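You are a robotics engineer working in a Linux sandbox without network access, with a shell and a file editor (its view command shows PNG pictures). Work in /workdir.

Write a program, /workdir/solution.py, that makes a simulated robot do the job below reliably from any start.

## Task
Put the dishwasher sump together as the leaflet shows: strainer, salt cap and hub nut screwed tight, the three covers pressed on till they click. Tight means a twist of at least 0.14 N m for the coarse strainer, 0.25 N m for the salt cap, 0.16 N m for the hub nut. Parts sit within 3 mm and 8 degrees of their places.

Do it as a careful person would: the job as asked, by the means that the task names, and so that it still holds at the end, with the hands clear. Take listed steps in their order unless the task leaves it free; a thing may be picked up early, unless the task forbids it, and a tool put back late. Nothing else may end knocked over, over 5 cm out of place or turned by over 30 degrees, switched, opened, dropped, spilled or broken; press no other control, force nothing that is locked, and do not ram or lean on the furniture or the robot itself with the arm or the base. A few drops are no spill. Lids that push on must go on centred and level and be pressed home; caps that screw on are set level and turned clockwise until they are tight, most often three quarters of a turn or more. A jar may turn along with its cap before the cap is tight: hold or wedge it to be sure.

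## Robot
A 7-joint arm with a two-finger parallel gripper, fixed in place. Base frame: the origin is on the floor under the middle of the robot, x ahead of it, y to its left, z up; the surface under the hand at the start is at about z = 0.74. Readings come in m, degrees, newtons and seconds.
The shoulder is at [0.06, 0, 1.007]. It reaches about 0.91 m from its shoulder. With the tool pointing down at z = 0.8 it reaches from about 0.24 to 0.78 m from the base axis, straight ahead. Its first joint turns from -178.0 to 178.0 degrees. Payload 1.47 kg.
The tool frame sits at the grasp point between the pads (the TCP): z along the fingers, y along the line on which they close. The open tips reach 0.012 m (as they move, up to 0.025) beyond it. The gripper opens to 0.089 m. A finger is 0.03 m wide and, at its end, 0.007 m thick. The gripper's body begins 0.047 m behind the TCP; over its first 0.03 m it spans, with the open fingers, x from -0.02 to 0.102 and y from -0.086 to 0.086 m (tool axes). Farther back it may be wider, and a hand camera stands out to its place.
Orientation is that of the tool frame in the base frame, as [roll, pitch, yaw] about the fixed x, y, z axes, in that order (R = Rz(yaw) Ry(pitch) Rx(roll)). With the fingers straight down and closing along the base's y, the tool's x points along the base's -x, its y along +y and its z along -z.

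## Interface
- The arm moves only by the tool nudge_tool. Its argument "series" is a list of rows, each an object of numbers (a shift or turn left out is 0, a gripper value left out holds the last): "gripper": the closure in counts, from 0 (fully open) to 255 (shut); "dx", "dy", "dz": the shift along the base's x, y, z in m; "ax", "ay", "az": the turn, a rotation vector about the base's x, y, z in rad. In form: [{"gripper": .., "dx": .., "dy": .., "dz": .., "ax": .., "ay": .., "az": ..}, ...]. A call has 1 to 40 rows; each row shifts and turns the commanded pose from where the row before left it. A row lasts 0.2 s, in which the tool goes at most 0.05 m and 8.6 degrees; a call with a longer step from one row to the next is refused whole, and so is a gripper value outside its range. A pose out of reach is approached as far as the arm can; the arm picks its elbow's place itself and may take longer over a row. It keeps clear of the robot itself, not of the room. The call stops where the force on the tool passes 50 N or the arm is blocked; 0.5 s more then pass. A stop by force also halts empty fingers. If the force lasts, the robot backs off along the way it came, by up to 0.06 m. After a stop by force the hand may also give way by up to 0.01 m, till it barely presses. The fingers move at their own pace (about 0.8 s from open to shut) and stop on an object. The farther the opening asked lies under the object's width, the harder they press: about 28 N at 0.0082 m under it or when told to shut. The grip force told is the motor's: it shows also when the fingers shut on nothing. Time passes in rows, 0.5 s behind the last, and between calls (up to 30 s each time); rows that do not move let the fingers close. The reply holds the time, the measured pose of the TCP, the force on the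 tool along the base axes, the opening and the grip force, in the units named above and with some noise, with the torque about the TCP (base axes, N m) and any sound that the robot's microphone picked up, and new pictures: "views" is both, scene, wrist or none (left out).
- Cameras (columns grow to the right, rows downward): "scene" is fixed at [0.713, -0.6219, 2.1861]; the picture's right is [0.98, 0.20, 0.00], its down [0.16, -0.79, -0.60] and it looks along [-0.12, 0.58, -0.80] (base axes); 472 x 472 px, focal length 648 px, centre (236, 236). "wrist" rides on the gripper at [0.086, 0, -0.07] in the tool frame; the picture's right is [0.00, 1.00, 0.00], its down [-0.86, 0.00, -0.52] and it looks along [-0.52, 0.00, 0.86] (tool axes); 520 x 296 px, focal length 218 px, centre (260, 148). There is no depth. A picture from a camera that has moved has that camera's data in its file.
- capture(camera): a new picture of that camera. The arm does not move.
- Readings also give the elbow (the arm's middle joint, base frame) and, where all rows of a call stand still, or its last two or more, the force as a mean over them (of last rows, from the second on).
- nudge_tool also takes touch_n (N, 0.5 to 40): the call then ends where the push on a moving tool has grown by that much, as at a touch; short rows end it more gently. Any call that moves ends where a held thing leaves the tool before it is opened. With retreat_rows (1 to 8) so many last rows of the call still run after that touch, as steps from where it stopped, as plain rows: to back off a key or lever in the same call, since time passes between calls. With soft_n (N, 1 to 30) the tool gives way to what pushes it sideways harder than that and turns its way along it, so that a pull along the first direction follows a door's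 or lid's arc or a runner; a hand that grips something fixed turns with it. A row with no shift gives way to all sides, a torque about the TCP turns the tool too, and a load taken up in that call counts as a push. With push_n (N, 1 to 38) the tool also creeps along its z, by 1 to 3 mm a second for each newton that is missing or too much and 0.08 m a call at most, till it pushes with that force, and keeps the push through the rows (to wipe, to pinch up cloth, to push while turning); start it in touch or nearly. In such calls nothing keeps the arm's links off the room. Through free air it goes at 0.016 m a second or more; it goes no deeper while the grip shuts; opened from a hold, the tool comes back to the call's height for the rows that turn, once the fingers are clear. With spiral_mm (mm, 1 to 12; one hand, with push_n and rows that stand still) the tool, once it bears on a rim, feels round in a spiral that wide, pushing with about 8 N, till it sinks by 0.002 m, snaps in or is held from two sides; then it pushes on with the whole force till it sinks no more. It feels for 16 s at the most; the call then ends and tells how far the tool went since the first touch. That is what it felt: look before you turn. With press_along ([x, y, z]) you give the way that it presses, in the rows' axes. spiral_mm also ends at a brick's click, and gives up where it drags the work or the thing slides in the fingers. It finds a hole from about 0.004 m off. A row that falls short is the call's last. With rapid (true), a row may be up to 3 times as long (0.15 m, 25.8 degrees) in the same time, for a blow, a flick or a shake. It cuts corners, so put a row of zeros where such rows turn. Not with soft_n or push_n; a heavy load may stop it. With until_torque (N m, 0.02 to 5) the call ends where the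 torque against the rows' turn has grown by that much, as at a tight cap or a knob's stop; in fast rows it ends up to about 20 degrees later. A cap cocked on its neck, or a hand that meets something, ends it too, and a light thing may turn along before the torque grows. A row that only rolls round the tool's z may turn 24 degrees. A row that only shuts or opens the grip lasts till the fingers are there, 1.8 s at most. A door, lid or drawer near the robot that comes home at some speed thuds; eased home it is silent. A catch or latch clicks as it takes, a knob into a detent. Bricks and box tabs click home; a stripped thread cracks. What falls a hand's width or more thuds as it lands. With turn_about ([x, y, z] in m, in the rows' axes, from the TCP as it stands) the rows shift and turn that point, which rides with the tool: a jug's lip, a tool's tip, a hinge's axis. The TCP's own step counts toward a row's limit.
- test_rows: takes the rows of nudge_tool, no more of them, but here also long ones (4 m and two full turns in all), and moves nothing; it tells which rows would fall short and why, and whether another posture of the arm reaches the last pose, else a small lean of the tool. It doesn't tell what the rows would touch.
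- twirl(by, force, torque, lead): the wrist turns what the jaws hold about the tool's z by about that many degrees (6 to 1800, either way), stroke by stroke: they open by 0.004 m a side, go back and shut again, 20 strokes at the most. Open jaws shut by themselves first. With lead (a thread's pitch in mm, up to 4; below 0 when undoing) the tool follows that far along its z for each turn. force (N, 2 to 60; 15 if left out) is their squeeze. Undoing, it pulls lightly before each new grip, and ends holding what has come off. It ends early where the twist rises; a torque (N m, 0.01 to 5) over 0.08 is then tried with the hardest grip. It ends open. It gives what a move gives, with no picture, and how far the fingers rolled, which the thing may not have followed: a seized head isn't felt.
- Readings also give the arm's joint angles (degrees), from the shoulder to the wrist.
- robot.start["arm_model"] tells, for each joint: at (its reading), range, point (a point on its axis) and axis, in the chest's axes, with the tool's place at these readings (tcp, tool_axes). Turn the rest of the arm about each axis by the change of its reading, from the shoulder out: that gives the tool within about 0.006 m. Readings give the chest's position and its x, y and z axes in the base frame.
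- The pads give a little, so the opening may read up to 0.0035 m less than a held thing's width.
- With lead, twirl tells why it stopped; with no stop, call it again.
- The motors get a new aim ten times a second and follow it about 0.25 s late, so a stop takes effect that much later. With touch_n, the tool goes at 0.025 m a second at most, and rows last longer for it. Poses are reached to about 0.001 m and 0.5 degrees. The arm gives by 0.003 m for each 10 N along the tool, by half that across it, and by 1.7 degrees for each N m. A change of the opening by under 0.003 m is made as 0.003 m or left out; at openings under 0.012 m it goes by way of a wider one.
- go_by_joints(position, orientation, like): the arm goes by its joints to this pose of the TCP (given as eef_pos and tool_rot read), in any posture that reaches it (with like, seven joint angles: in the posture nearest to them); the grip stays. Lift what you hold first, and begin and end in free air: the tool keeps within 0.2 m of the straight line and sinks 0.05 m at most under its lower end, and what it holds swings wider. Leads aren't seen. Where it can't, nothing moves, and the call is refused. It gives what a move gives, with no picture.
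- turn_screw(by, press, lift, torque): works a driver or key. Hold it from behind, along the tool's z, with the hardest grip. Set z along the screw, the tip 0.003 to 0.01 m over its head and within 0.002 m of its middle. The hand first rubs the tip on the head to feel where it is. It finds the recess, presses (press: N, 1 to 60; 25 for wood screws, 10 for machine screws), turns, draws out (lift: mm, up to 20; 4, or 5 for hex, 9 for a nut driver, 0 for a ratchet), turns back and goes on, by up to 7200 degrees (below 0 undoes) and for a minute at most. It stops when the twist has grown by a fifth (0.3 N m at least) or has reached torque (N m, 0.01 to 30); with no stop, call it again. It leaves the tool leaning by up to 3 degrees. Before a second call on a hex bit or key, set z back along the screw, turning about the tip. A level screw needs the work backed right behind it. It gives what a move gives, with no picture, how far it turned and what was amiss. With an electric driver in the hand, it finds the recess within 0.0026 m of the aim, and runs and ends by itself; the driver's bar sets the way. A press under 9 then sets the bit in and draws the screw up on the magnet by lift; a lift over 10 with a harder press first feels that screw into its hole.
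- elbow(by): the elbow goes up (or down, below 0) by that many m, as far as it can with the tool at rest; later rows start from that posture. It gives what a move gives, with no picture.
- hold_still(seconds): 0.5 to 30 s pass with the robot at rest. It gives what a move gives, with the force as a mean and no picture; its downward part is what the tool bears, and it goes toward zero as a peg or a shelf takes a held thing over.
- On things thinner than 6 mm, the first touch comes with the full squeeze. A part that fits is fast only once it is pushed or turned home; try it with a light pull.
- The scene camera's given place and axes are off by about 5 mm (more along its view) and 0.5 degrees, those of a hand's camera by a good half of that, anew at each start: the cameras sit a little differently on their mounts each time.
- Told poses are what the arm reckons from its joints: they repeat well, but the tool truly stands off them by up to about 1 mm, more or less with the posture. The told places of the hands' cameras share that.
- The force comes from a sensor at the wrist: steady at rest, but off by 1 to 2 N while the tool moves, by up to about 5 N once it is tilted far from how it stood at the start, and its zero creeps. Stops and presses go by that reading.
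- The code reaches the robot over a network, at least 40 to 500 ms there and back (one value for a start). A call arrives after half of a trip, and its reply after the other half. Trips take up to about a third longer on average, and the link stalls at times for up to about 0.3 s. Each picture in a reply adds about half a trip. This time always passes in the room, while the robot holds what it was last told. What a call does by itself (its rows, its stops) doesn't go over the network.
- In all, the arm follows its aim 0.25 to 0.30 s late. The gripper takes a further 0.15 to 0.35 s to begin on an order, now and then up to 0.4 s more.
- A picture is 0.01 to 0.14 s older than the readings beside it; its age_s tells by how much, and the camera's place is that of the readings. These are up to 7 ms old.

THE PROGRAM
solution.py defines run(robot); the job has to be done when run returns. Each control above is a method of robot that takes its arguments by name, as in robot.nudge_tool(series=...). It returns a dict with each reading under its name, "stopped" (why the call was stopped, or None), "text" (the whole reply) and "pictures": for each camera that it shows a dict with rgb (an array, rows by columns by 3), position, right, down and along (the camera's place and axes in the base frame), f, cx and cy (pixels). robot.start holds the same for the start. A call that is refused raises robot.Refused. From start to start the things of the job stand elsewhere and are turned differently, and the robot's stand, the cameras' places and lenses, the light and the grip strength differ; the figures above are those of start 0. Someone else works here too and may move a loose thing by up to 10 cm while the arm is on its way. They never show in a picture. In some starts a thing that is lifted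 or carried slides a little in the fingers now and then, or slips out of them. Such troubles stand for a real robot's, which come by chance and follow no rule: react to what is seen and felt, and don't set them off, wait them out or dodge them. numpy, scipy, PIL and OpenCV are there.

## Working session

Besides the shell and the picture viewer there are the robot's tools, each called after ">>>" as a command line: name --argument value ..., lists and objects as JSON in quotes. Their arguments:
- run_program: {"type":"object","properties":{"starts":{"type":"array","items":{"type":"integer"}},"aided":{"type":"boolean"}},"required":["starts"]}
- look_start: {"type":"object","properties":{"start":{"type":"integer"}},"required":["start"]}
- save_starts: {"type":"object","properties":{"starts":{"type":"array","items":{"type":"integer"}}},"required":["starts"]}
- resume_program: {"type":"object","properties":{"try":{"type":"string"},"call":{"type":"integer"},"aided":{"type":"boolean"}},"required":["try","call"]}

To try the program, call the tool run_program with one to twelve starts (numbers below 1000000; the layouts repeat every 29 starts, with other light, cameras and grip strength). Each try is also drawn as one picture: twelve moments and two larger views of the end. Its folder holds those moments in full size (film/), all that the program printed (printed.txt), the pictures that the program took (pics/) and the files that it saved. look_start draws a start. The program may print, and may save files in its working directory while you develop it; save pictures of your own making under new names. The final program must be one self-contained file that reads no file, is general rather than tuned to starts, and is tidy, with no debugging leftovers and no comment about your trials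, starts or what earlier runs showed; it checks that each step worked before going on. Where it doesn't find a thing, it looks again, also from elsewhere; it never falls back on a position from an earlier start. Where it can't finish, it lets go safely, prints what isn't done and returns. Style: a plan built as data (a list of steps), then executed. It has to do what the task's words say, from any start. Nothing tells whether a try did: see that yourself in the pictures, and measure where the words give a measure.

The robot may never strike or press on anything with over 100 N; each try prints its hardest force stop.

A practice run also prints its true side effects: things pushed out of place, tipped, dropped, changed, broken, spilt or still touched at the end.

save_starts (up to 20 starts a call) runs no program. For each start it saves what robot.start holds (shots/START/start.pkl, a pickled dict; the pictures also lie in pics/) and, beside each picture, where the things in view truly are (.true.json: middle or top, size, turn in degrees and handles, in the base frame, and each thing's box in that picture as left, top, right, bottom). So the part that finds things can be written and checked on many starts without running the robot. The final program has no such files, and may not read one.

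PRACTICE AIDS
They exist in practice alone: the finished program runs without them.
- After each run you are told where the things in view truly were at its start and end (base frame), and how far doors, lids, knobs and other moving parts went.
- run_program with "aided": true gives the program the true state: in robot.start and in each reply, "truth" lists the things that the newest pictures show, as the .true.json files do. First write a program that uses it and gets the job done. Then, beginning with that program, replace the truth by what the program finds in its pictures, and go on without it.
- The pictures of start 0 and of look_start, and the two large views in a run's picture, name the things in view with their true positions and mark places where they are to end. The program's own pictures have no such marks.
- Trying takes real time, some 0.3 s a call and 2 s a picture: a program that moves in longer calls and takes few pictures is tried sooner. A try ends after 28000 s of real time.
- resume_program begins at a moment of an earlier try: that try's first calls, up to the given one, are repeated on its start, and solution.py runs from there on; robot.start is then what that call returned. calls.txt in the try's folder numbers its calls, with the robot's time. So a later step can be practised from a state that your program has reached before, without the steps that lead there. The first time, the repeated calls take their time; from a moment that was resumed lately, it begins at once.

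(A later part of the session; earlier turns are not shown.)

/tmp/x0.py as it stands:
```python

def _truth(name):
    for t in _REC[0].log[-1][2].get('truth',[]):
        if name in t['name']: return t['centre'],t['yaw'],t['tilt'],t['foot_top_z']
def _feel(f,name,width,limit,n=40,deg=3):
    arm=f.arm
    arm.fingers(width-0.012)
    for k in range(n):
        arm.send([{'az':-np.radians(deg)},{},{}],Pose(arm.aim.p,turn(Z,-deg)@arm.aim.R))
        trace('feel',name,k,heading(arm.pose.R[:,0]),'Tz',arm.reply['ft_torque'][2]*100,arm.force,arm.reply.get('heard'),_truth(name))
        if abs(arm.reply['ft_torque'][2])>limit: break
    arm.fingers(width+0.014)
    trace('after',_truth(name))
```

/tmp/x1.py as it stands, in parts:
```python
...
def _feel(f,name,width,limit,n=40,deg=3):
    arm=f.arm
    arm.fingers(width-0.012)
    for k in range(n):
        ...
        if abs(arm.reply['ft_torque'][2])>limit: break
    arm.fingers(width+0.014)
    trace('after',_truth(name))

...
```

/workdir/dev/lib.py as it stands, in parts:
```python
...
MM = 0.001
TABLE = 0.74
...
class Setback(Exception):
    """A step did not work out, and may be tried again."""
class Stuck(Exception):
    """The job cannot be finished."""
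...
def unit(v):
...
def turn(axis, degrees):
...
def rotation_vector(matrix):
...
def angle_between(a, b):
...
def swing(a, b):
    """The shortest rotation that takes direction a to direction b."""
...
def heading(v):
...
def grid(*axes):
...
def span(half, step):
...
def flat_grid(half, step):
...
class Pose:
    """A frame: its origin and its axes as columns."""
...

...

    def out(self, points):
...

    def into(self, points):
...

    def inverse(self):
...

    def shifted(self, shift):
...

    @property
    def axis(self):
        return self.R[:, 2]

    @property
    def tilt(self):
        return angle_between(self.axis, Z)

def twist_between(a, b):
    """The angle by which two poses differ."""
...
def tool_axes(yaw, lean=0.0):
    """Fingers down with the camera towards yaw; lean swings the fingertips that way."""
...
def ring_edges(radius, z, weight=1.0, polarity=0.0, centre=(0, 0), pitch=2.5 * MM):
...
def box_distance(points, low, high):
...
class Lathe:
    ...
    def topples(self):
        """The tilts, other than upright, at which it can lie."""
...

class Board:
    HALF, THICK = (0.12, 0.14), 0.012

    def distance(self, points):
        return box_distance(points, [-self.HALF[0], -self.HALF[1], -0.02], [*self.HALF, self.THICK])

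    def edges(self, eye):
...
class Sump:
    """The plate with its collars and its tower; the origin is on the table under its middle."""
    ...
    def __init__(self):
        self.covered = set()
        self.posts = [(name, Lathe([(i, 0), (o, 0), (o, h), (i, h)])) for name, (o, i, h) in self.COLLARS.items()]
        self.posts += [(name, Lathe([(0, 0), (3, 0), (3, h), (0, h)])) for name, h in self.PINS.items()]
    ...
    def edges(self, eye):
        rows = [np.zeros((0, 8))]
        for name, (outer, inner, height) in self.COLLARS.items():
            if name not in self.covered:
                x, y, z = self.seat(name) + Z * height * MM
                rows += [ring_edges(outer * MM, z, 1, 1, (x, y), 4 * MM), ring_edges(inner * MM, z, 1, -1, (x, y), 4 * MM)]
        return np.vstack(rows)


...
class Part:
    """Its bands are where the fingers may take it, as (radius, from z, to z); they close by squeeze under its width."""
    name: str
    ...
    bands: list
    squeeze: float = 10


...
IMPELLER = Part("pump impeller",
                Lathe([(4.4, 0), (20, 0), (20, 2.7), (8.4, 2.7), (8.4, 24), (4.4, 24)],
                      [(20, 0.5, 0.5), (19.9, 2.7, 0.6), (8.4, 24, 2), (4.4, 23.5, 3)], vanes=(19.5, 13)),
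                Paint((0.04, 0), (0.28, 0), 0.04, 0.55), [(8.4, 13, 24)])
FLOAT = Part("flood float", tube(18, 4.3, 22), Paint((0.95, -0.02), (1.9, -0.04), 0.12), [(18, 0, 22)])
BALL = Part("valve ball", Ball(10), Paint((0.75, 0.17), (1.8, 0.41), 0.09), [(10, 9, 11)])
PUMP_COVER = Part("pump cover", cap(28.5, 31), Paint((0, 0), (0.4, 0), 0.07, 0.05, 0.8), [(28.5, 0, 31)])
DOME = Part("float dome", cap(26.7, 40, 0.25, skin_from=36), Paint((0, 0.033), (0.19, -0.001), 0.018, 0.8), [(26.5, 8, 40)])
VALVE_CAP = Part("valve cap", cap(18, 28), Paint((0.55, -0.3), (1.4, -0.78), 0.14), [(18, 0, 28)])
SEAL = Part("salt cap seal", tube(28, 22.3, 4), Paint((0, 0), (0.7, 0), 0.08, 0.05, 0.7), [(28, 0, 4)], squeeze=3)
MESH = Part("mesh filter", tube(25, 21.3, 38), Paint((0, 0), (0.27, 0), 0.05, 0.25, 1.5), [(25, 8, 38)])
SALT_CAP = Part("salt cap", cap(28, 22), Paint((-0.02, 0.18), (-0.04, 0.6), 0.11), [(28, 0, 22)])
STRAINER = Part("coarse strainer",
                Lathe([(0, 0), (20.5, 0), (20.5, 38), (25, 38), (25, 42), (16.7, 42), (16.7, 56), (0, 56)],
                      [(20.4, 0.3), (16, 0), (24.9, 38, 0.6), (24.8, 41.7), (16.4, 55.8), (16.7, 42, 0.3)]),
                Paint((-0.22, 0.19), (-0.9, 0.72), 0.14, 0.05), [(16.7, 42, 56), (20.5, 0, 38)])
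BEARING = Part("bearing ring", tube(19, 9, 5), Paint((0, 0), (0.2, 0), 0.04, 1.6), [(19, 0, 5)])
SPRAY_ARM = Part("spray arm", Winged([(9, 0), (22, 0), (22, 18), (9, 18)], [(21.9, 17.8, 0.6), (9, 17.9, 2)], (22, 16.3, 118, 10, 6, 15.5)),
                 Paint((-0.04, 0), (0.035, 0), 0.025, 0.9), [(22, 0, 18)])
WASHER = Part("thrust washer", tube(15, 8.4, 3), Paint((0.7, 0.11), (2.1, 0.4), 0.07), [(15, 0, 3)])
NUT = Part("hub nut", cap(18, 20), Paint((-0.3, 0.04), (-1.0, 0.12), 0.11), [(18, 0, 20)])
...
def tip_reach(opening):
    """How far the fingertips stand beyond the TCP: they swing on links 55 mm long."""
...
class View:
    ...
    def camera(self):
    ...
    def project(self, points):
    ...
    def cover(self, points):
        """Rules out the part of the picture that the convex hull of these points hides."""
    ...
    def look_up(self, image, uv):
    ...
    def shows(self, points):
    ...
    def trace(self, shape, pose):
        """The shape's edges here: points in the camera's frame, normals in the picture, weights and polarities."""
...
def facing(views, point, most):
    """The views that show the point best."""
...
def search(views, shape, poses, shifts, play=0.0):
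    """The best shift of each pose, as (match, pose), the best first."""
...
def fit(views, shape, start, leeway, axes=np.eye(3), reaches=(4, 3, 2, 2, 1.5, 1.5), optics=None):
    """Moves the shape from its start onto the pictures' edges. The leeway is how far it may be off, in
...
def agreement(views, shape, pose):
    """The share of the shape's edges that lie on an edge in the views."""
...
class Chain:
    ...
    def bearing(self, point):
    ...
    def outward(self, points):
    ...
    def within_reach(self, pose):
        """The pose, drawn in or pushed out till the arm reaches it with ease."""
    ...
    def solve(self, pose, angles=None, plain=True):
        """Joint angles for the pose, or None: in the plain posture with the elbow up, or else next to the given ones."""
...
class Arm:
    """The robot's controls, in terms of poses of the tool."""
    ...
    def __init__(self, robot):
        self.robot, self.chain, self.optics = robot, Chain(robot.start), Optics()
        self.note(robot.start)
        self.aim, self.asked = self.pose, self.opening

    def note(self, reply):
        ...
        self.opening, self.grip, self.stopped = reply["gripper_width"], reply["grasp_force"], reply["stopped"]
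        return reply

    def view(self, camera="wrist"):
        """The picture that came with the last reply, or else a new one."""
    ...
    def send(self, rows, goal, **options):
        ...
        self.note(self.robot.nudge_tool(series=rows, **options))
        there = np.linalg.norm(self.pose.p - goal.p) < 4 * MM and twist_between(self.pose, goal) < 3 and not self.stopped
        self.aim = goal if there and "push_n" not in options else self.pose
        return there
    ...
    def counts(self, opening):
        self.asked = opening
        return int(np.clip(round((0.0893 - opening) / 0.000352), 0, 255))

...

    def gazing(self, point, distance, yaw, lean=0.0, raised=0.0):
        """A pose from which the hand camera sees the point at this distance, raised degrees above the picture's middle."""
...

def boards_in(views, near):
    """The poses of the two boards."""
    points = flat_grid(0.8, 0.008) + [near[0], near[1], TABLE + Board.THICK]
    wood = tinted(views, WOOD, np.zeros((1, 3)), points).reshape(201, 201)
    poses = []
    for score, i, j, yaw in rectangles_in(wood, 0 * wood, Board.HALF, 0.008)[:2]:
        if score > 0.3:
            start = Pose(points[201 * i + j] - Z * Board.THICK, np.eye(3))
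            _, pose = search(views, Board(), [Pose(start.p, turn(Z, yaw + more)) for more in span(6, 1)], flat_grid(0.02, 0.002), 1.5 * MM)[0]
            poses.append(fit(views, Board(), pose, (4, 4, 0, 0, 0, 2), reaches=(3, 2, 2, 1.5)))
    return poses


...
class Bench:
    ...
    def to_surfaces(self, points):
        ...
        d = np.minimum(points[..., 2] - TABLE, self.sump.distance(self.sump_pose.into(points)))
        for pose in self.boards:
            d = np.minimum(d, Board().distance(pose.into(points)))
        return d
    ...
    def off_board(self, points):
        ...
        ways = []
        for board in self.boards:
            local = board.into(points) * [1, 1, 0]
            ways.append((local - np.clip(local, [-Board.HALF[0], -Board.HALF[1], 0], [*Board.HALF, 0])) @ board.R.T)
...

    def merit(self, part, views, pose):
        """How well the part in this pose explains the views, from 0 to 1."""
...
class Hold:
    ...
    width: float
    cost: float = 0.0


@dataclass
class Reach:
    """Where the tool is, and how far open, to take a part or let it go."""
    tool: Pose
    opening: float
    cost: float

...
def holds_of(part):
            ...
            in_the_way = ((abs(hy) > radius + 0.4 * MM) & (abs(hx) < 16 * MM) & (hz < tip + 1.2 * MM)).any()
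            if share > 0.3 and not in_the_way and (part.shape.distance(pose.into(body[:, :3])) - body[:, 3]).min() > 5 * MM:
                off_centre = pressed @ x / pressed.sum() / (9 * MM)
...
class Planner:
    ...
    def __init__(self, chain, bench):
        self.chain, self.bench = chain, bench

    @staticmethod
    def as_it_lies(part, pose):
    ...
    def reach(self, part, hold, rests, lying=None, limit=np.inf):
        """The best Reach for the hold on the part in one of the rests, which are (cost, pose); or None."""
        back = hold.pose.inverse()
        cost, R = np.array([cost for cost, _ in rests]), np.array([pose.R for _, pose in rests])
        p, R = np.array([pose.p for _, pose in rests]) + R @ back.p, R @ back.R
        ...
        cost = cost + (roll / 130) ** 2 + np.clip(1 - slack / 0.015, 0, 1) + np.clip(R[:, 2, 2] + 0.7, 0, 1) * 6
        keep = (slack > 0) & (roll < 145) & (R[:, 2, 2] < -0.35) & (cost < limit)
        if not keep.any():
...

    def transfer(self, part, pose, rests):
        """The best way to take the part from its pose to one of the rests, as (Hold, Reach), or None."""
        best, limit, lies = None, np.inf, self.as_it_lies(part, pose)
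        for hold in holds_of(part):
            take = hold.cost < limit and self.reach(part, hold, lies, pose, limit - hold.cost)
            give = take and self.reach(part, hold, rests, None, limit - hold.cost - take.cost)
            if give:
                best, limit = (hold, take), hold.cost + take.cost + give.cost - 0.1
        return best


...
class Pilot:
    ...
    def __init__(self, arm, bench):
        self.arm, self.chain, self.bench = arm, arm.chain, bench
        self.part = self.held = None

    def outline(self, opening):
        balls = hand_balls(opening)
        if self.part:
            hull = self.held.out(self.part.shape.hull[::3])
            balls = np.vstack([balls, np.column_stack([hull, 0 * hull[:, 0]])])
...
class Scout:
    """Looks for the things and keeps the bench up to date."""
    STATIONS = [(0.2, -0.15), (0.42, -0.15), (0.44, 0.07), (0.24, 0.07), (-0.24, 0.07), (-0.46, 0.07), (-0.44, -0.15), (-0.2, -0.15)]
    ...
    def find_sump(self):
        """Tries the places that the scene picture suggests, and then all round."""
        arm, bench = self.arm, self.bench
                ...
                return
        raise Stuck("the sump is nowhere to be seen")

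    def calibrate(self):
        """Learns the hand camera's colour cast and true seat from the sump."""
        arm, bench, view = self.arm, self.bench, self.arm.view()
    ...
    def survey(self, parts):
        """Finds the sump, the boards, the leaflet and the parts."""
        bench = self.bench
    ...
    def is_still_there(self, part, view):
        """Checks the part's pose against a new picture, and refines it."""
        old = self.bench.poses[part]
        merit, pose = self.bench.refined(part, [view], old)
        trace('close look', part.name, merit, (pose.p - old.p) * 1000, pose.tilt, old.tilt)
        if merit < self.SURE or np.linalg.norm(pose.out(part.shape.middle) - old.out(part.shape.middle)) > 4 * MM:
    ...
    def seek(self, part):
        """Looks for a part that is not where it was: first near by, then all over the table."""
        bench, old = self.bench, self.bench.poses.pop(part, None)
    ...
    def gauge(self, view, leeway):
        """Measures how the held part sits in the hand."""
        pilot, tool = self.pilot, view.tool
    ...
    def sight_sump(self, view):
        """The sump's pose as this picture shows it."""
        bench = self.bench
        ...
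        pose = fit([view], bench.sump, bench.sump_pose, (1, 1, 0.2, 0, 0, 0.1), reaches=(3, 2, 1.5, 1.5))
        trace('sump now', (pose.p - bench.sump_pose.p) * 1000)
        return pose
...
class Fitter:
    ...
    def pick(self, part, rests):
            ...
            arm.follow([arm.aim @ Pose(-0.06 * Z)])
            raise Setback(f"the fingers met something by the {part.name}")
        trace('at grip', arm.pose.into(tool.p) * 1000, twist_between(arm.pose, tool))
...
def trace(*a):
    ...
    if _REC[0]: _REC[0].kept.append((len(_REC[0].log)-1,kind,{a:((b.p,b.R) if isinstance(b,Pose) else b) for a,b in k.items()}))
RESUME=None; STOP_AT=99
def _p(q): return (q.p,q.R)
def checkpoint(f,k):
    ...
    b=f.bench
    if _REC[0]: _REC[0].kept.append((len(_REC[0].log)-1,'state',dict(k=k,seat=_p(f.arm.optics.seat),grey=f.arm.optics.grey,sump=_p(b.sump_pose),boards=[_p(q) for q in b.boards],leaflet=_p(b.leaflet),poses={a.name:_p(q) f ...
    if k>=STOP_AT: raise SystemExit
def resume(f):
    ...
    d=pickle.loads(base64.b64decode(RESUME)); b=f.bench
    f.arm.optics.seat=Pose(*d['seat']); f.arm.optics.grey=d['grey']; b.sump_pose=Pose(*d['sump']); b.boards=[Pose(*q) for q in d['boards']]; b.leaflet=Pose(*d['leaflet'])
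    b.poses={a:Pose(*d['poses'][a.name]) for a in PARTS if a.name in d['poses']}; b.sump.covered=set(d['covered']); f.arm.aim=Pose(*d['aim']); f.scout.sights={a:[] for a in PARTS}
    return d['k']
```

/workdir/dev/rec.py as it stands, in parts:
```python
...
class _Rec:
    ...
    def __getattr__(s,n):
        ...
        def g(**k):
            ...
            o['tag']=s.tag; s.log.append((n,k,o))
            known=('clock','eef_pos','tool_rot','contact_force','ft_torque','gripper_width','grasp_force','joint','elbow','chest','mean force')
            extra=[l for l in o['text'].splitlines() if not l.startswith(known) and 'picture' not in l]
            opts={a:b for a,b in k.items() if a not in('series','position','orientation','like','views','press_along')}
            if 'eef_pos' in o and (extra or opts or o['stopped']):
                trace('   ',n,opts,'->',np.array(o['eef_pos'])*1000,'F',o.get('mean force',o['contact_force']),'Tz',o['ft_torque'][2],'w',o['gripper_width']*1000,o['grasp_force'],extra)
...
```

```bash
cd /workdir && python - <<'E'
def sub(path,old,new,count=1):
    s=open(path).read(); assert old in s,(path,old); open(path,'w').write(s.replace(old,new) if count==0 else s.replace(old,new,count))
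b='src/b_shapes.py'
sub(b,'''class Board:
    HALF, THICK = (0.12, 0.14), 0.012

    def distance(self, points):
        return box_distance(points, [-self.HALF[0], -self.HALF[1], -0.02], [*self.HALF, self.THICK])
''','''class Oval:
    """A soft ring, squeezed along y to this width."""

    def __init__(self, ring, width):
        self.ring, self.scale = ring, np.array([1, width / (2 * ring.radius), 1])
        self.middle, self.hull, self.skin = ring.middle, ring.hull * self.scale, ring.skin * self.scale

    def edges(self, eye):
        rows = self.ring.edges(eye / self.scale)
        return np.column_stack([rows[:, :3] * self.scale, unit(rows[:, 3:6] * self.scale), rows[:, 6:]])


class Board:
    """A parts board with its knobs, each (x, y, radius, height): a nest for the ball, or pegs for the rings."""
    HALF, THICK = (0.12, 0.14), 0.012
    NEST, PEGS = [(-80, -95, 12, 5)], [(-75.4, -95, 26, 9), (7.7, -95, 16, 9), (7.7, 0, 13, 9)]

    def __init__(self, knobs=()):
        self.knobs = np.reshape(knobs, (-1, 4)) * MM

    def distance(self, points):
        d = box_distance(points, [-self.HALF[0], -self.HALF[1], -0.02], [*self.HALF, self.THICK])
        for x, y, radius, height in self.knobs:
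            d = np.minimum(d, np.maximum(np.hypot(points[..., 0] - x, points[..., 1] - y) - radius, points[..., 2] - self.THICK - height))
        return d
''')
sub(b,'''        self.covered = set()
''','''        self.caps = {}
''')
sub(b,'''        rows = [np.zeros((0, 8))]
        for name, (outer, inner, height) in self.COLLARS.items():
            if name not in self.covered:
                x, y, z = self.seat(name) + Z * height * MM
                rows += [ring_edges(outer * MM, z, 1, 1, (x, y), 4 * MM), ring_edges(inner * MM, z, 1, -1, (x, y), 4 * MM)]
        return np.vstack(rows)
''','''        """The rims of the open collars, and the caps that are fast on the others."""
        rows = []
        for name, (outer, inner, height) in self.COLLARS.items():
            if name in self.caps:
                shape, foot = self.caps[name]
                rows.append(shape.edges(eye - foot) + [*foot, 0, 0, 0, 0, 0])
            else:
                x, y, z = self.seat(name) + Z * height * MM
                rows += [ring_edges(outer * MM, z, 1, 1, (x, y), 4 * MM), ring_edges(inner * MM, z, 1, -1, (x, y), 4 * MM)]
        return np.vstack(rows)
''')
c='src/c_parts.py'
sub(c,'''    """Its bands are where the fingers may take it, as (radius, from z, to z); they close by squeeze under its width."""''',
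 '''    """Its bands are where the fingers may take it, as (radius, from z, to z); a soft one squashes to a width of its own."""''')
sub(c,'''    squeeze: float = 10
''','''    squashed: float = 0

    def __post_init__(self):
        self.in_hand = Oval(self.shape, self.squashed * MM) if self.squashed else self.shape
''')
sub(c,"squeeze=3","squashed=25.2")
f='src/f_bench.py'
sub(f,'''def boards_in(views, near):
    """The poses of the two boards."""
    points = flat_grid(0.8, 0.008) + [near[0], near[1], TABLE + Board.THICK]
''','''def boards_in(views, sump_pose):
    """The two boards, as (Board, pose); the one with the pegs is on the right."""
    points = flat_grid(0.8, 0.008) + [*sump_pose.p[:2], TABLE + Board.THICK]
''')
sub(f,'''    poses = []
    for score, i, j, yaw in''','''    boards = []
    for score, i, j, yaw in''')
sub(f,'''            start = Pose(points[201 * i + j] - Z * Board.THICK, np.eye(3))
            _, pose = search(views, Board(), [Pose(start.p, turn(Z, yaw + more)) for more in span(6, 1)], flat_grid(0.02, 0.002), 1.5 * MM)[0]
            poses.append(fit(views, Board(), pose, (4, 4, 0, 0, 0, 2), reaches=(3, 2, 2, 1.5)))
    return poses
''','''            middle, yaw = points[201 * i + j] - Z * Board.THICK, yaw + 180 * (turn(Z, yaw)[:, 0] @ sump_pose.R[:, 0] < 0)
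            board = Board(Board.PEGS if sump_pose.into(middle)[0] > 0 else Board.NEST)
            _, pose = search(views, board, [Pose(middle, turn(Z, yaw + more)) for more in span(6, 1)], flat_grid(0.02, 0.002), 1.5 * MM)[0]
            boards.append((board, fit(views, board, pose, (4, 4, 0, 0, 0, 2), reaches=(3, 2, 2, 1.5))))
    return boards
''')
g='src/g_world.py'
sub(g,'''        for pose in self.boards:
            d = np.minimum(d, Board().distance(pose.into(points)))''','''        for board, pose in self.boards:
            d = np.minimum(d, board.distance(pose.into(points)))''')
sub(g,"        for board in self.boards:\n","        for _, board in self.boards:\n")
sub(g,'''    def merit(self''','''    def free_spots(self, part):
        """Places on the boards where the part can be put down, each with how far it is from the next thing."""
        spots = np.vstack([pose.out(flat_grid(0.12, 0.02) + Z * Board.THICK) for _, pose in self.boards])
        rim = spots[:, None] + np.vstack([ring_edges(share * (part.shape.extent + 0.008), 0.006)[:, :3] for share in (0.5, 1)])
        level = (self.to_surfaces(rim) > 0.0055).all(1) & (self.ground(rim) == TABLE + Board.THICK).all(1)
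        room = self.to_things(rim, part).min(1)
        return spots[level & (room > 0.005)], room[level & (room > 0.005)]

    def merit(self''')
h='src/h_grips.py'
sub(h,'''            if share > 0.3 and not in_the_way and''','''            too_deep = part.squashed and pose.into([[15 * MM, 0, tip], [-15 * MM, 0, tip]])[:, 2].min() < 0.8 * MM
            if share > 0.3 and not in_the_way and not too_deep and''')
sub(h,'''        self.chain, self.bench = chain, bench
''','''        self.chain, self.bench = chain, bench
        self.failed = []
''')
sub(h,'''        keep = (slack > 0)''','''        for tool in self.failed:
            cost += 3 * (np.linalg.norm(p - tool.p, axis=1) < 0.015) * (R[..., 1] @ tool.R[:, 1]) ** 8
        keep = (slack > 0)''')
sub(h,'''    def transfer(self, part, pose, rests):
        """The best way to take the part from its pose to one of the rests, as (Hold, Reach), or None."""
        best, limit, lies = None, np.inf, self.as_it_lies(part, pose)
        for hold in holds_of(part):
            take = hold.cost < limit and self.reach(part, hold, lies, pose, limit - hold.cost)
            give = take and self.reach(part, hold, rests, None, limit - hold.cost - take.cost)
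            if give:
                best, limit = (hold, take), hold.cost + take.cost + give.cost - 0.1
        return best
''','''    def transfer(self, part, rests, limit=np.inf, pitch=180):
        """The best way to take the part from where it is to one of the rests, as (Hold, Reach), or None."""
        best, pose = None, self.bench.poses[part]
        lies = self.as_it_lies(part, pose)
        for hold in holds_of(part):
            take = hold.cost < limit and hold.pitch <= pitch and self.reach(part, hold, lies, pose, limit - hold.cost)
            give = take and self.reach(part, hold, rests, None, limit - hold.cost - take.cost)
            if give:
                best, limit = (hold, take), hold.cost + take.cost + give.cost - 0.1
        return best

    def spare_rests(self, part, upright):
        """Rests on a board within easy reach: standing, or lying with the top towards the robot."""
        spots, room = self.bench.free_spots(part)
        order = np.argsort(np.abs(self.chain.radius(spots) - 0.48) / 0.1 - np.minimum(room, 0.05) / 0.02)
        shape, rests = part.shape, []
        for spot in spots[order[:9:4]]:
            if upright:
                turns = [turn(Z, yaw) for yaw in range(0, 360, 15)]
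            else:
                turns = [turn(Z, self.chain.bearing(spot) + 180 + yaw) @ turn(Y, tilt) @ turn(Z, roll)
                         for tilt in shape.topples()[:1] for yaw in span(45, 22.5) for roll in (0, 180)]
            rests += [(0.0, self.bench.settled(shape, Pose(spot - R @ shape.middle, R)).shifted(Z * MM)) for R in turns]
        return rests
''')
sub(h,'''    cost: float = 0.0


@dataclass
class Reach''','''    cost: float = 0.0

    @property
    def pitch(self):
        return angle_between(self.pose.axis, -Z)


@dataclass
class Reach''')
sub(h,'''        back = hold.pose.inverse()
''','''        if not rests:
            return None
        back = hold.pose.inverse()
''')
e='src/e_arm.py'
sub(e,'''        self.note(robot.start)
''','''        self.sounds = []
        self.note(robot.start)
''')
sub(e,'''        return reply

    def view''','''        self.sounds += [reply["heard"]] if reply.get("heard") else []

    @property
    def holds_something(self):
        return self.asked == 0 and self.opening > 5 * MM

    def view''')
sub(e,'''        there = np.linalg.norm(self.pose.p - goal.p) < 4 * MM and twist_between(self.pose, goal) < 3 and not self.stopped
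''','''        give = 4 * MM + 0.4 * MM * np.linalg.norm(self.force)
        there = np.linalg.norm(self.pose.p - goal.p) < give and twist_between(self.pose, goal) < 3 and not self.stopped
''')
sub(e,"/ 0.000352)","/ 0.00035)")
sub(e,'''    def gazing(''','''    def shift(self, way, **options):
        return self.follow([self.aim.shifted(way)], **options)

    def twirl(self, **options):
        self.note(self.robot.twirl(**options))
        self.aim, self.asked = self.pose, self.opening

    def gazing(''')
p='src/i_pilot.py'
sub(p,"        self.part = self.held = None\n","        self.part = self.hold = None\n")
sub(p,"self.held.out(self.part.shape.hull[::3])","self.hold.pose.out(self.part.shape.hull[::3])")
sub(p,'''    def outline(''','''    @property
    def load(self):
        """Where the held part is."""
        return self.arm.pose @ self.hold.pose

    def outline(''')
E
cat > src/j_scout.py <<'E'


# ------------------------------------------------------------------ looking

class Scout:
    """Looks for the things and keeps the bench up to date."""
    STATIONS = [(0.2, -0.15), (0.42, -0.15), (0.44, 0.07), (0.24, 0.07), (-0.24, 0.07), (-0.46, 0.07), (-0.44, -0.15), (-0.2, -0.15)]
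    SURE = 0.3

    def __init__(self, arm, bench, pilot):
        self.arm, self.chain, self.bench, self.pilot = arm, arm.chain, bench, pilot
        self.sights = {}

    def over(self, point, distance=0.32):
        return self.arm.gazing(point, distance, self.chain.bearing(point), 31)

    def look_from(self, pose):
        self.pilot.travel(pose, 0.004)
        return self.arm.view()

    def find_sump(self):
        """Tries the places that the scene picture suggests, and then all round."""
        arm, bench = self.arm, self.bench
        guesses = plate_guesses(arm.view("scene"), self.chain)
        around = [self.chain.shoulder * [1, 1, 0] + turn(Z, bearing) @ [0.5, 0, TABLE + Sump.PLATE] for bearing in (0, 30, 60, 90, -30, -60, -90)]
        arm.shift(Z * max(0, 1.03 - arm.pose.p[2]), opening=0.004)
        for guess in guesses + around:
            station = self.over(guess)
            angles = self.chain.solve(station)
            if angles is not None and arm.swing(station, angles) and (pose := sump_in(arm.view(), bench.sump, guess)):
                bench.sump_pose, bench.leaflet = pose, pose @ Pose(0.17 * Y)
                return
        raise Stuck("the sump is nowhere to be seen")

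    def calibrate(self):
        """Learns the hand camera's colour cast and true seat from the sump."""
        arm, bench, view = self.arm, self.bench, self.arm.view()
        plate = bench.sump_pose.out(grid(span(0.14, 0.01), span(0.095, 0.01), [Sump.PLATE]))
        arm.optics.grey = np.median(view.look_up(view.rgb, view.project(plate))[view.shows(plate)], 0)
        views, middle = [arm.view()], bench.sump_pose.out([0, -0.01, 0.04])
        for aside in (-115, 0, 115):
            views.append(self.look_from(arm.gazing(middle, 0.26, self.chain.bearing(middle) + aside, 8 if aside else 15, 10)))
            start = Pose(np.array([*bench.sump_pose.p[:2], TABLE]), bench.sump_pose.R)
            bench.sump_pose = fit(views, bench.sump, start, (10, 10, 0.3, 0, 0, 5), reaches=(6, 5, 4, 3, 3, 2, 2, 1.5, 1.5), optics=arm.optics)
        #DEV trace('sump', bench.sump_pose.p * 1000, heading(bench.sump_pose.R[:, 0]), arm.optics.seat.p * 1000)
        return views

    def survey(self, parts):
        """Finds the sump, the boards, the leaflet and the parts."""
        bench = self.bench
        self.find_sump()
        views = self.calibrate()
        views += [self.look_from(self.over(bench.sump_pose.out([x, y, 0]))) for x, y in self.STATIONS]
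        bench.boards, bench.leaflet = boards_in(views, bench.sump_pose), leaflet_in(views, bench.sump_pose)
        for part in sorted(parts, key=lambda part: -np.hypot(*part.paint.rich)):
            self.note(part, views, *bench.locate(part, views, self.whole_table(), 0.004))

    def whole_table(self):
        return self.bench.sump_pose.out(grid(span(0.68, 0.004), span(0.28, 0.004) + 0.02, [0.0]))

    def note(self, part, views, merit, pose):
        #DEV trace('seen', part.name, merit, pose and pose.p * 1000, pose and pose.tilt)
        if merit > self.SURE:
            self.bench.poses[part], self.sights[part] = pose, facing(views, pose.p, 3)
        return merit > self.SURE

    def is_still_there(self, part, view):
        """Checks the part's pose against a new picture, and refines it."""
        old = self.bench.poses[part]
        merit, pose = self.bench.refined(part, [view], old)
        #DEV trace('close look', part.name, merit, (pose.p - old.p) * 1000, pose.tilt, old.tilt)
        if merit < self.SURE or np.linalg.norm(pose.out(part.shape.middle) - old.out(part.shape.middle)) > 4 * MM:
            return False
        if pose.tilt > 1 or old.tilt > 1:
            pose = self.bench.refined(part, [view] * 2 + self.sights.get(part, []), old)[1]
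        self.bench.poses[part] = pose
        return True

    def seek(self, part):
        """Looks for a part that is not where it was: first near by, then all over the table."""
        bench, old = self.bench, self.bench.poses.pop(part, None)
        if old is not None:
            spot = np.array([*old.p[:2], TABLE])
            aside = np.cross(Z, self.chain.outward(spot))
            views = [self.look_from(self.over(spot + side * aside, 0.3)) for side in (0.08, -0.08)]
            if self.note(part, views, *bench.locate(part, views, spot + flat_grid(0.16, 0.004), 0.004)):
                return
        views = [self.look_from(self.over(bench.sump_pose.out([x, y, 0]))) for x, y in self.STATIONS]
        if not self.note(part, views, *bench.locate(part, views, self.whole_table(), 0.004)):
            raise Setback("it is not to be seen")

    def gauge(self, view, leeway):
        """Measures how the held part sits in the hand."""
        pilot, tool = self.pilot, view.tool
        pose = fit([view], pilot.part.in_hand, pilot.load, leeway, tool.R, reaches=(6, 4, 3, 2, 1.5, 1.5))
        #DEV trace('gauge', pilot.part.name, agreement([view], pilot.part.in_hand, pose), (tool.into(pose.p) - pilot.hold.pose.p) * 1000, np.degrees(rotation_vector((tool.inverse() @ pose).R @ pilot.hold.pose.R.T)))
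        #DEV keep('gauge', name=pilot.part.name, before=pilot.load, after=pose)
        pilot.hold = Hold(tool.inverse() @ pose, pilot.hold.width)

    def sight_sump(self, view):
        """The sump's pose as this picture shows it."""
        bench, pilot = self.bench, self.pilot
        caps = [shape for shape, _ in bench.sump.caps.values()]
        in_the_way = [(part.shape, pose) for part, pose in bench.poses.items() if part.shape not in caps]
        in_the_way += [(bench.sump.posts[-1][1], bench.seat("tower"))] + ([(pilot.part.in_hand, pilot.load)] if pilot.part else [])
        for shape, pose in in_the_way:
            if view.camera.into(pose.out(shape.middle))[2] > 0.03:
                view.cover(pose.out(shape.hull))
        pose = fit([view], bench.sump, bench.sump_pose, (0.7, 0.7, 0.5, 0, 0, 0.1), reaches=(3, 2, 1.5, 1.5))
        #DEV trace('sump now', agreement([view], bench.sump, pose), (pose.p - bench.sump_pose.p) * 1000)
        #DEV keep('sump', before=bench.sump_pose, after=pose)
        return pose

    def on_seat(self, part, view, seat, heights):
        """How the part sits on its seat, if it is at one of these heights: (merit, pose)."""
        known = self.bench.poses[part]
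        _, pose = search([view], part.shape, [Pose(seat.p, swing(known.axis, Z) @ known.R)], heights[:, None] * Z, 0.3 * MM)[0]
        pose = fit([view], part.shape, pose, (1, 1, 1, 4, 4, 5))
        return self.bench.merit(part, [view], pose), pose
E
cat > src/k_job.py <<'E'


# ------------------------------------------------------------------ the job

@dataclass(frozen=True)
class Step:
    """A part for a seat, and how it is fixed there. Heights are of its foot over the plate, in mm: it enters
    the seat, is lowered to where it is set, and ends at rest. A thread has a lead (mm) and a twist (N m)."""
    part: Part
    seat: str
    fixing: str
    entry: float
    set: float
    rest: float
    lead: float = 0
    twist: float = 0


class Hand:
    """Takes parts up and lets them go."""

    def __init__(self, arm, bench, pilot, scout, planner):
        self.arm, self.bench, self.pilot, self.scout, self.planner = arm, bench, pilot, scout, planner

    def approach(self, part, hold, reach):
        """Brings the open fingers over the part, and gives the pose in which to close them; None if it has moved."""
        before = self.bench.poses[part]
        ahead = reach.tool.into(before.out(part.shape.hub.hull))[:, 2].min()
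        #DEV trace('plan', part.name, 'pitch', hold.pitch, hold.pose.p * 1000, hold.cost, reach.cost, reach.opening * 1000)
        self.pilot.travel(reach.tool @ Pose(Z * min(ahead - 0.04, -0.03)), Arm.FULL)
        if not self.scout.is_still_there(part, self.arm.view()):
            return None
        now = self.bench.poses[part]
        R = swing(before.axis, now.axis) @ reach.tool.R
        return Pose(now.p - R @ hold.pose.p, R)

    def grip(self, part, choose):
        """Closes the fingers on the part, in the way that choose gives for it as it lies."""
        arm, pilot = self.arm, self.pilot
        if part not in self.bench.poses:
            self.scout.seek(part)
        hold, reach = choose()
        tool = self.approach(part, hold, reach)
        if tool is None:
            self.scout.seek(part)
            raise Setback("it is not where it was")
        arm.follow([Pose(tool.p + tool.axis * tool.into(arm.aim.p)[2], tool.R)], reach.opening)
        if not arm.follow([tool], step=0.004, touch_n=5):
            self.planner.failed.append(tool)
            raise Setback("the fingers met something")
        arm.fingers(0, look=True)
        #DEV trace('gripped', arm.pose.into(tool.p) * 1000, arm.opening * 1000, hold.width * 1000, arm.grip, arm.force)
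        if not (part.squashed or hold.width / MM) - 4 < arm.opening / MM < hold.width / MM + 3:
            self.planner.failed.append(tool)
            raise Setback("the fingers did not close on it")
        place = arm.pose.into(self.bench.poses.pop(part).p) * [1, 0, 1]
        pilot.part, pilot.hold = part, Hold(Pose(place, hold.pose.R), hold.width)
        if not part.squashed:
            self.scout.gauge(arm.view(), (1.5, 0.3, 0.3, 0, 0.5, 3))

    def lift(self):
        """Lifts the part off, gently; a soft ring is squashed flat as it leaves its peg."""
        arm, pilot = self.arm, self.pilot
        start = arm.aim
        for _ in range(3):
            if arm.follow([start.shifted(0.016 * Z)], step=0.004, touch_n=20 if pilot.part.squashed else 10, look=bool(pilot.part.squashed)):
                break
        else:
            self.let_go(Arm.FULL)
        if not arm.holds_something:
            self.planner.failed.append(start)
            raise Setback("it did not come up")
        if pilot.part.squashed:
            pilot.hold.pose.p[2] = tip_reach(arm.opening) - 0.3 * MM
            self.scout.gauge(arm.view(), (2.5, 0.3, 0.7, 0, 3, 3))

    def let_go(self, opening):
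        pilot = self.pilot
        if pilot.part:
            self.bench.poses[pilot.part], self.scout.sights[pilot.part] = pilot.load, []
            pilot.part = pilot.hold = None
        self.arm.fingers(opening)

    def withdraw(self):
        """Draws the fingers back along themselves, opens them wide and looks."""
        arm = self.arm
        arm.follow([arm.chain.within_reach(arm.aim @ Pose(-0.03 * Z))], step=0.015)
        arm.follow([arm.chain.within_reach(arm.aim @ Pose(-0.025 * Z))], Arm.FULL, look=True)

    def set_aside(self):
        """Puts the held part down within easy reach, to take it afresh."""
        arm, pilot, planner, part = self.arm, self.pilot, self.planner, self.pilot.part
        reach = planner.reach(part, pilot.hold, planner.spare_rests(part, True)) or planner.reach(part, pilot.hold, planner.spare_rests(part, False))
        if reach is None:
            raise Setback("there is no place to put it down")
        pilot.travel(reach.tool.shifted(0.02 * Z))
        arm.shift(-0.027 * Z, step=0.002, touch_n=4)
        self.let_go(reach.opening)
        self.withdraw()
        self.scout.seek(part)


class Fitter:
    """Carries out the steps."""
    TRIES = 7

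    def __init__(self, robot):
        self.arm, self.bench = Arm(robot), Bench(Sump())
        self.pilot, self.planner = Pilot(self.arm, self.bench), Planner(self.arm.chain, self.bench)
        self.scout = Scout(self.arm, self.bench, self.pilot)
        self.hand = Hand(self.arm, self.bench, self.pilot, self.scout, self.planner)

    def rests(self, step):
        home = self.bench.seat(step.seat).shifted(Z * step.set * MM)
        yaws = span(180, 7.5)[1:] if step.part.shape.hub is step.part.shape else (0, 180)
        higher = (0, 3, 6) if step.fixing == "lay" and step.entry > step.set + 10 else (0,)
        return [(more / 3, home @ Pose(Z * more * MM, turn(Z, yaw))) for yaw in yaws for more in higher]

    def height(self, step, pose):
        return self.bench.seat(step.seat).into(pose.p)[2] / MM

    def is_set(self, step):
        """Whether the part is known to stand level on its seat, and as low as it is to be set."""
        pose = self.bench.poses.get(step.part)
        if pose is None:
            return False
        x, y, z = self.bench.seat(step.seat).into(pose.p) / MM
        return np.hypot(x, y) < 3 and pose.tilt < 7 and step.rest - 3 < z < (step.rest if step.fixing == "lay" else step.set) + 3

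    def choose(self, step):
        """A grip with which to set the part in; else one with which to stand it or lay it within easy reach."""
        planner, part = self.planner, step.part
        way = (planner.transfer(part, self.rests(step), 9, 46) or planner.transfer(part, planner.spare_rests(part, True))
               or planner.transfer(part, self.rests(step)) or planner.transfer(part, planner.spare_rests(part, False)))
        if way is None:
            raise Setback("there is no way to take it")
        return way

    def choose_straight(self, step):
        part = step.part
        way = self.planner.transfer(part, self.planner.as_it_lies(part, self.bench.poses[part]), pitch=1)
        if way is None:
            raise Setback("there is no way to take it from above")
        return way

    def fetch(self, step):
        """Gets the part into the hand in such a way that it can be set in, and gives that Reach."""
        for _ in range(4):
            if not self.pilot.part:
                self.hand.grip(step.part, lambda: self.choose(step))
                self.hand.lift()
            reach = self.pilot.hold.pitch < 50 and self.planner.reach(step.part, self.pilot.hold, self.rests(step))
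            if reach:
                return reach
            self.hand.set_aside()
        raise Setback("it cannot be taken the right way")

    def set_in(self, step, reach):
        """Lines the held part up over its seat by eye, and lowers it by touch."""
        arm, pilot = self.arm, self.pilot
        home = reach.tool @ pilot.hold.pose
        low = self.height(step, home)
        pilot.travel(reach.tool.shifted(Z * (step.entry + 14 - low) * MM))
        view = arm.view()
        self.scout.gauge(view, (1.5, 0.3, 0.5, 0, 1, 3))
        seat = self.scout.sight_sump(view).out(self.bench.sump.seat(step.seat))
        over = Pose(seat + Z * (step.entry + 4) * MM, home.R) @ pilot.hold.pose.inverse()
        arm.follow([over], step=0.005)
        #DEV keep('over', name=step.part.name, seat=seat, load=pilot.load)
        low -= 0 if step.fixing == "lay" else 4
        for attempt in range(3):
            arm.shift(Z * (low - self.height(step, pilot.load)) * MM, step=0.002, touch_n=4)
            height = self.height(step, pilot.load)
            #DEV trace('down', step.part.name, height, (pilot.load.p - seat)[:2] * 1000, arm.force)
            if not arm.holds_something:
                raise Setback("it slipped out of the fingers")
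            if height < max(low, step.set) + 2.5:
                return
            if step.fixing == "lay" and height < step.entry - 3:
                if attempt == 1:
                    return
                arm.shift(0.7 * MM * unit(arm.force * [1, 1, 0]))
            else:
                arm.send([{}] * 5, arm.aim, push_n=8, spiral_mm=4, press_along=[0, 0, -1])
        raise Setback("it does not go onto its seat")

    def lay(self, step, opening):
        self.hand.let_go(opening)

    def push_till_click(self, most):
        """Presses down in small steps, eases off again, and tells whether there was a click."""
        arm, start, rest = self.arm, self.arm.aim, self.arm.force[2]
        while "snap" not in " ".join(arm.sounds) and arm.force[2] - rest < most and start.p[2] - arm.aim.p[2] < 0.016:
            if not arm.shift(-1.5 * MM * Z):
                break
            #DEV trace('push', (arm.pose.p - start.p) * 1000, arm.force, arm.sounds)
        arm.shift(Z * 0.3 * MM * max(0, arm.force[2] - rest))
        return "snap" in " ".join(arm.sounds)

    def press(self, step, opening):
        """Presses the cover on: in the grip if it is held straight, else with the shut fingertips."""
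        arm, pilot = self.arm, self.pilot
        if pilot.part:
            clicked = self.push_till_click(24 if pilot.hold.pitch < 10 else 0)
            self.hand.let_go(opening)
            if clicked:
                return
            self.hand.withdraw()
        top = self.bench.seat(step.seat).p + Z * (step.set * MM + step.part.shape.height + tip_reach(0.004))
        pilot.travel(Pose(top + 0.025 * Z, tool_axes(arm.chain.bearing(top))), 0.004)
        arm.shift(-0.03 * Z, step=0.002, touch_n=4)
        if not self.push_till_click(32):
            self.bench.poses[step.part] = self.bench.poses[step.part].shifted(3.5 * MM * Z)
            raise Setback("it did not click")

    def screw(self, step, opening):
        """Turns the part clockwise till it is tight."""
        arm, pilot, part = self.arm, self.pilot, step.part
        if pilot.part and pilot.hold.pitch > 3:
            self.hand.let_go(opening)
            self.hand.withdraw()
        if not pilot.part:
            self.hand.grip(part, lambda: self.choose_straight(step))
        for _ in range(6):
            arm.twirl(by=720, force=20, torque=1.5 * step.twist, lead=step.lead)
            #DEV trace('twirled', self.height(step, pilot.load), arm.force)
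            if arm.stopped:
                break
        tight = "torque asked" in (arm.stopped or "")
        #DEV if tight and EXPERIMENT: EXPERIMENT(self, step)
        self.hand.let_go(opening)
        if not tight:
            raise Setback("it did not get tight")

    def confirm(self, step):
        """Looks whether the part has ended where it belongs."""
        self.hand.withdraw()
        seat, part = self.bench.seat(step.seat), step.part
        merit, pose = self.scout.on_seat(part, self.arm.view(), seat, np.arange(step.rest - 2, step.entry + 3, 0.5) * MM)
        #DEV trace('CONFIRM', part.name, merit, seat.into(pose.p) * 1000, pose.tilt)
        self.bench.poses[part] = Pose(seat.p + Z * step.rest * MM, swing(pose.axis, Z) @ pose.R)
        if step.fixing != "lay":
            self.bench.sump.caps[step.seat] = part.shape, self.bench.sump.seat(step.seat) + Z * step.rest * MM

    def recover(self):
        """After a setback: lets go of what is not held well, and backs the hand out."""
        arm, pilot = self.arm, self.pilot
        if pilot.part and arm.holds_something:
            arm.shift(0.02 * Z, step=0.004, touch_n=10)
        else:
            self.hand.let_go(min(Arm.FULL, arm.opening + 0.014))
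            self.hand.withdraw()

    def carry_out(self, step):
        self.arm.sounds.clear()
        for _ in range(self.TRIES):
            try:
                opening = Arm.FULL
                if not self.is_set(step):
                    reach = self.fetch(step)
                    opening = reach.opening
                    self.set_in(step, reach)
                getattr(self, step.fixing)(step, opening)
                return self.confirm(step)
            except Setback as trouble:
                print(f"{step.part.name}: {trouble}")
                #DEV trace('SETBACK', step.part.name, trouble)
                self.recover()
        raise Stuck(f"the {step.part.name} could not be fitted")


PLAN = [
    Step(IMPELLER, "pump", "lay", entry=21, set=1, rest=0),
    Step(FLOAT, "float", "lay", entry=30, set=1, rest=0),
    Step(BALL, "valve", "lay", entry=8, set=3, rest=0),
    Step(PUMP_COVER, "pump", "press", entry=24, set=1.5, rest=0),
    Step(DOME, "float", "press", entry=30, set=1.5, rest=0),
    Step(VALVE_CAP, "valve", "press", entry=20, set=1.5, rest=0),
    Step(SEAL, "salt", "lay", entry=15.2, set=16, rest=0),
    Step(MESH, "filter", "lay", entry=13, set=1, rest=0),
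    Step(SALT_CAP, "salt", "screw", entry=15.2, set=10, rest=4, lead=2, twist=0.25),
    Step(STRAINER, "filter", "screw", entry=38, set=5, rest=1, lead=4, twist=0.14),
    Step(BEARING, "tower", "lay", entry=104, set=64.5, rest=63.5),
    Step(SPRAY_ARM, "tower", "lay", entry=104, set=69.5, rest=68.5),
    Step(WASHER, "tower", "lay", entry=104, set=88.5, rest=86.5),
    Step(NUT, "tower", "screw", entry=104, set=102, rest=89.5, lead=2, twist=0.16),
]


def run(robot):
    fitter, todo = Fitter(robot), list(PLAN)
    try:
        #DEV todo = todo[resume(fitter) or 0:]
        #DEV if not RESUME: fitter.scout.survey([step.part for step in PLAN])
        while todo:
            #DEV checkpoint(fitter, PLAN.index(todo[0]))
            fitter.carry_out(todo[0])
            todo.pop(0)
    except (Setback, Stuck) as trouble:
        print(f"Stopped, as {trouble}. Not done: {', '.join(step.part.name for step in todo)}.")
        #DEV trace('STUCK', trouble)
E
python - <<'E'
s=open('/workdir/dev/trace.py').read()
s=s.replace("RESUME=None;","EXPERIMENT=None; RESUME=None;")
s=s.replace("boards=[_p(q) for q in b.boards]","boards=[(a.knobs/MM,_p(q)) for a,q in b.boards]").replace("covered=set(b.sump.covered),","")
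s=s.replace("b.boards=[Pose(*q) for q in d['boards']]","b.boards=[(Board(a),Pose(*q)) for a,q in d['boards']]")
s=s.replace("b.sump.covered=set(d['covered']);","b.sump.caps={s.seat:(s.part.shape,b.sump.seat(s.seat)+Z*s.rest*MM) for s in PLAN[:d['k']] if s.fixing!='lay'};")
open('/workdir/dev/trace.py','w').write(s)
s=open('/workdir/dev/rec.py').read()
s=s.replace("'mean force')","'mean force','stopped in row')").replace("extra)\n","extra,(o['stopped'] or '')[:70].replace('stopped in ','').replace('the force on the tool changed by as much as was asked','TOUCH'))\n")
s=s.replace("(extra or opts or o['stopped'])","(extra or o['stopped'] or 'push_n' in opts)")
open('/workdir/dev/rec.py','w').write(s)
s=open('/tmp/x0.py').read()
s+='''
def EXPERIMENT(f,step):
    _feel(f,step.part.name,0.012,0.7,n=16,deg=3)
'''
s=s.replace("arm.fingers(width+0.014)","arm.fingers(arm.opening+0.014)").replace("width-0.012","0")
open('/tmp/x1.py','w').write(s)
E
python dev/build.py /tmp/x1.py dev/rec.py && python -c "
import sys;sys.path.insert(0,'dev')
from lib import *
print([(h.pitch,h.pose.p*1000) for h in holds_of(SEAL)[:3]],len(holds_of(SEAL)))"
```

```text
[(135.0, array([-1.41421356,  0.        ,  6.19973804])), (135.0, array([1.41421356, 0.        , 6.19973804])), (127.50000000000001, array([-5.58670668,  0.        ,  6.39642874]))] 408
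```

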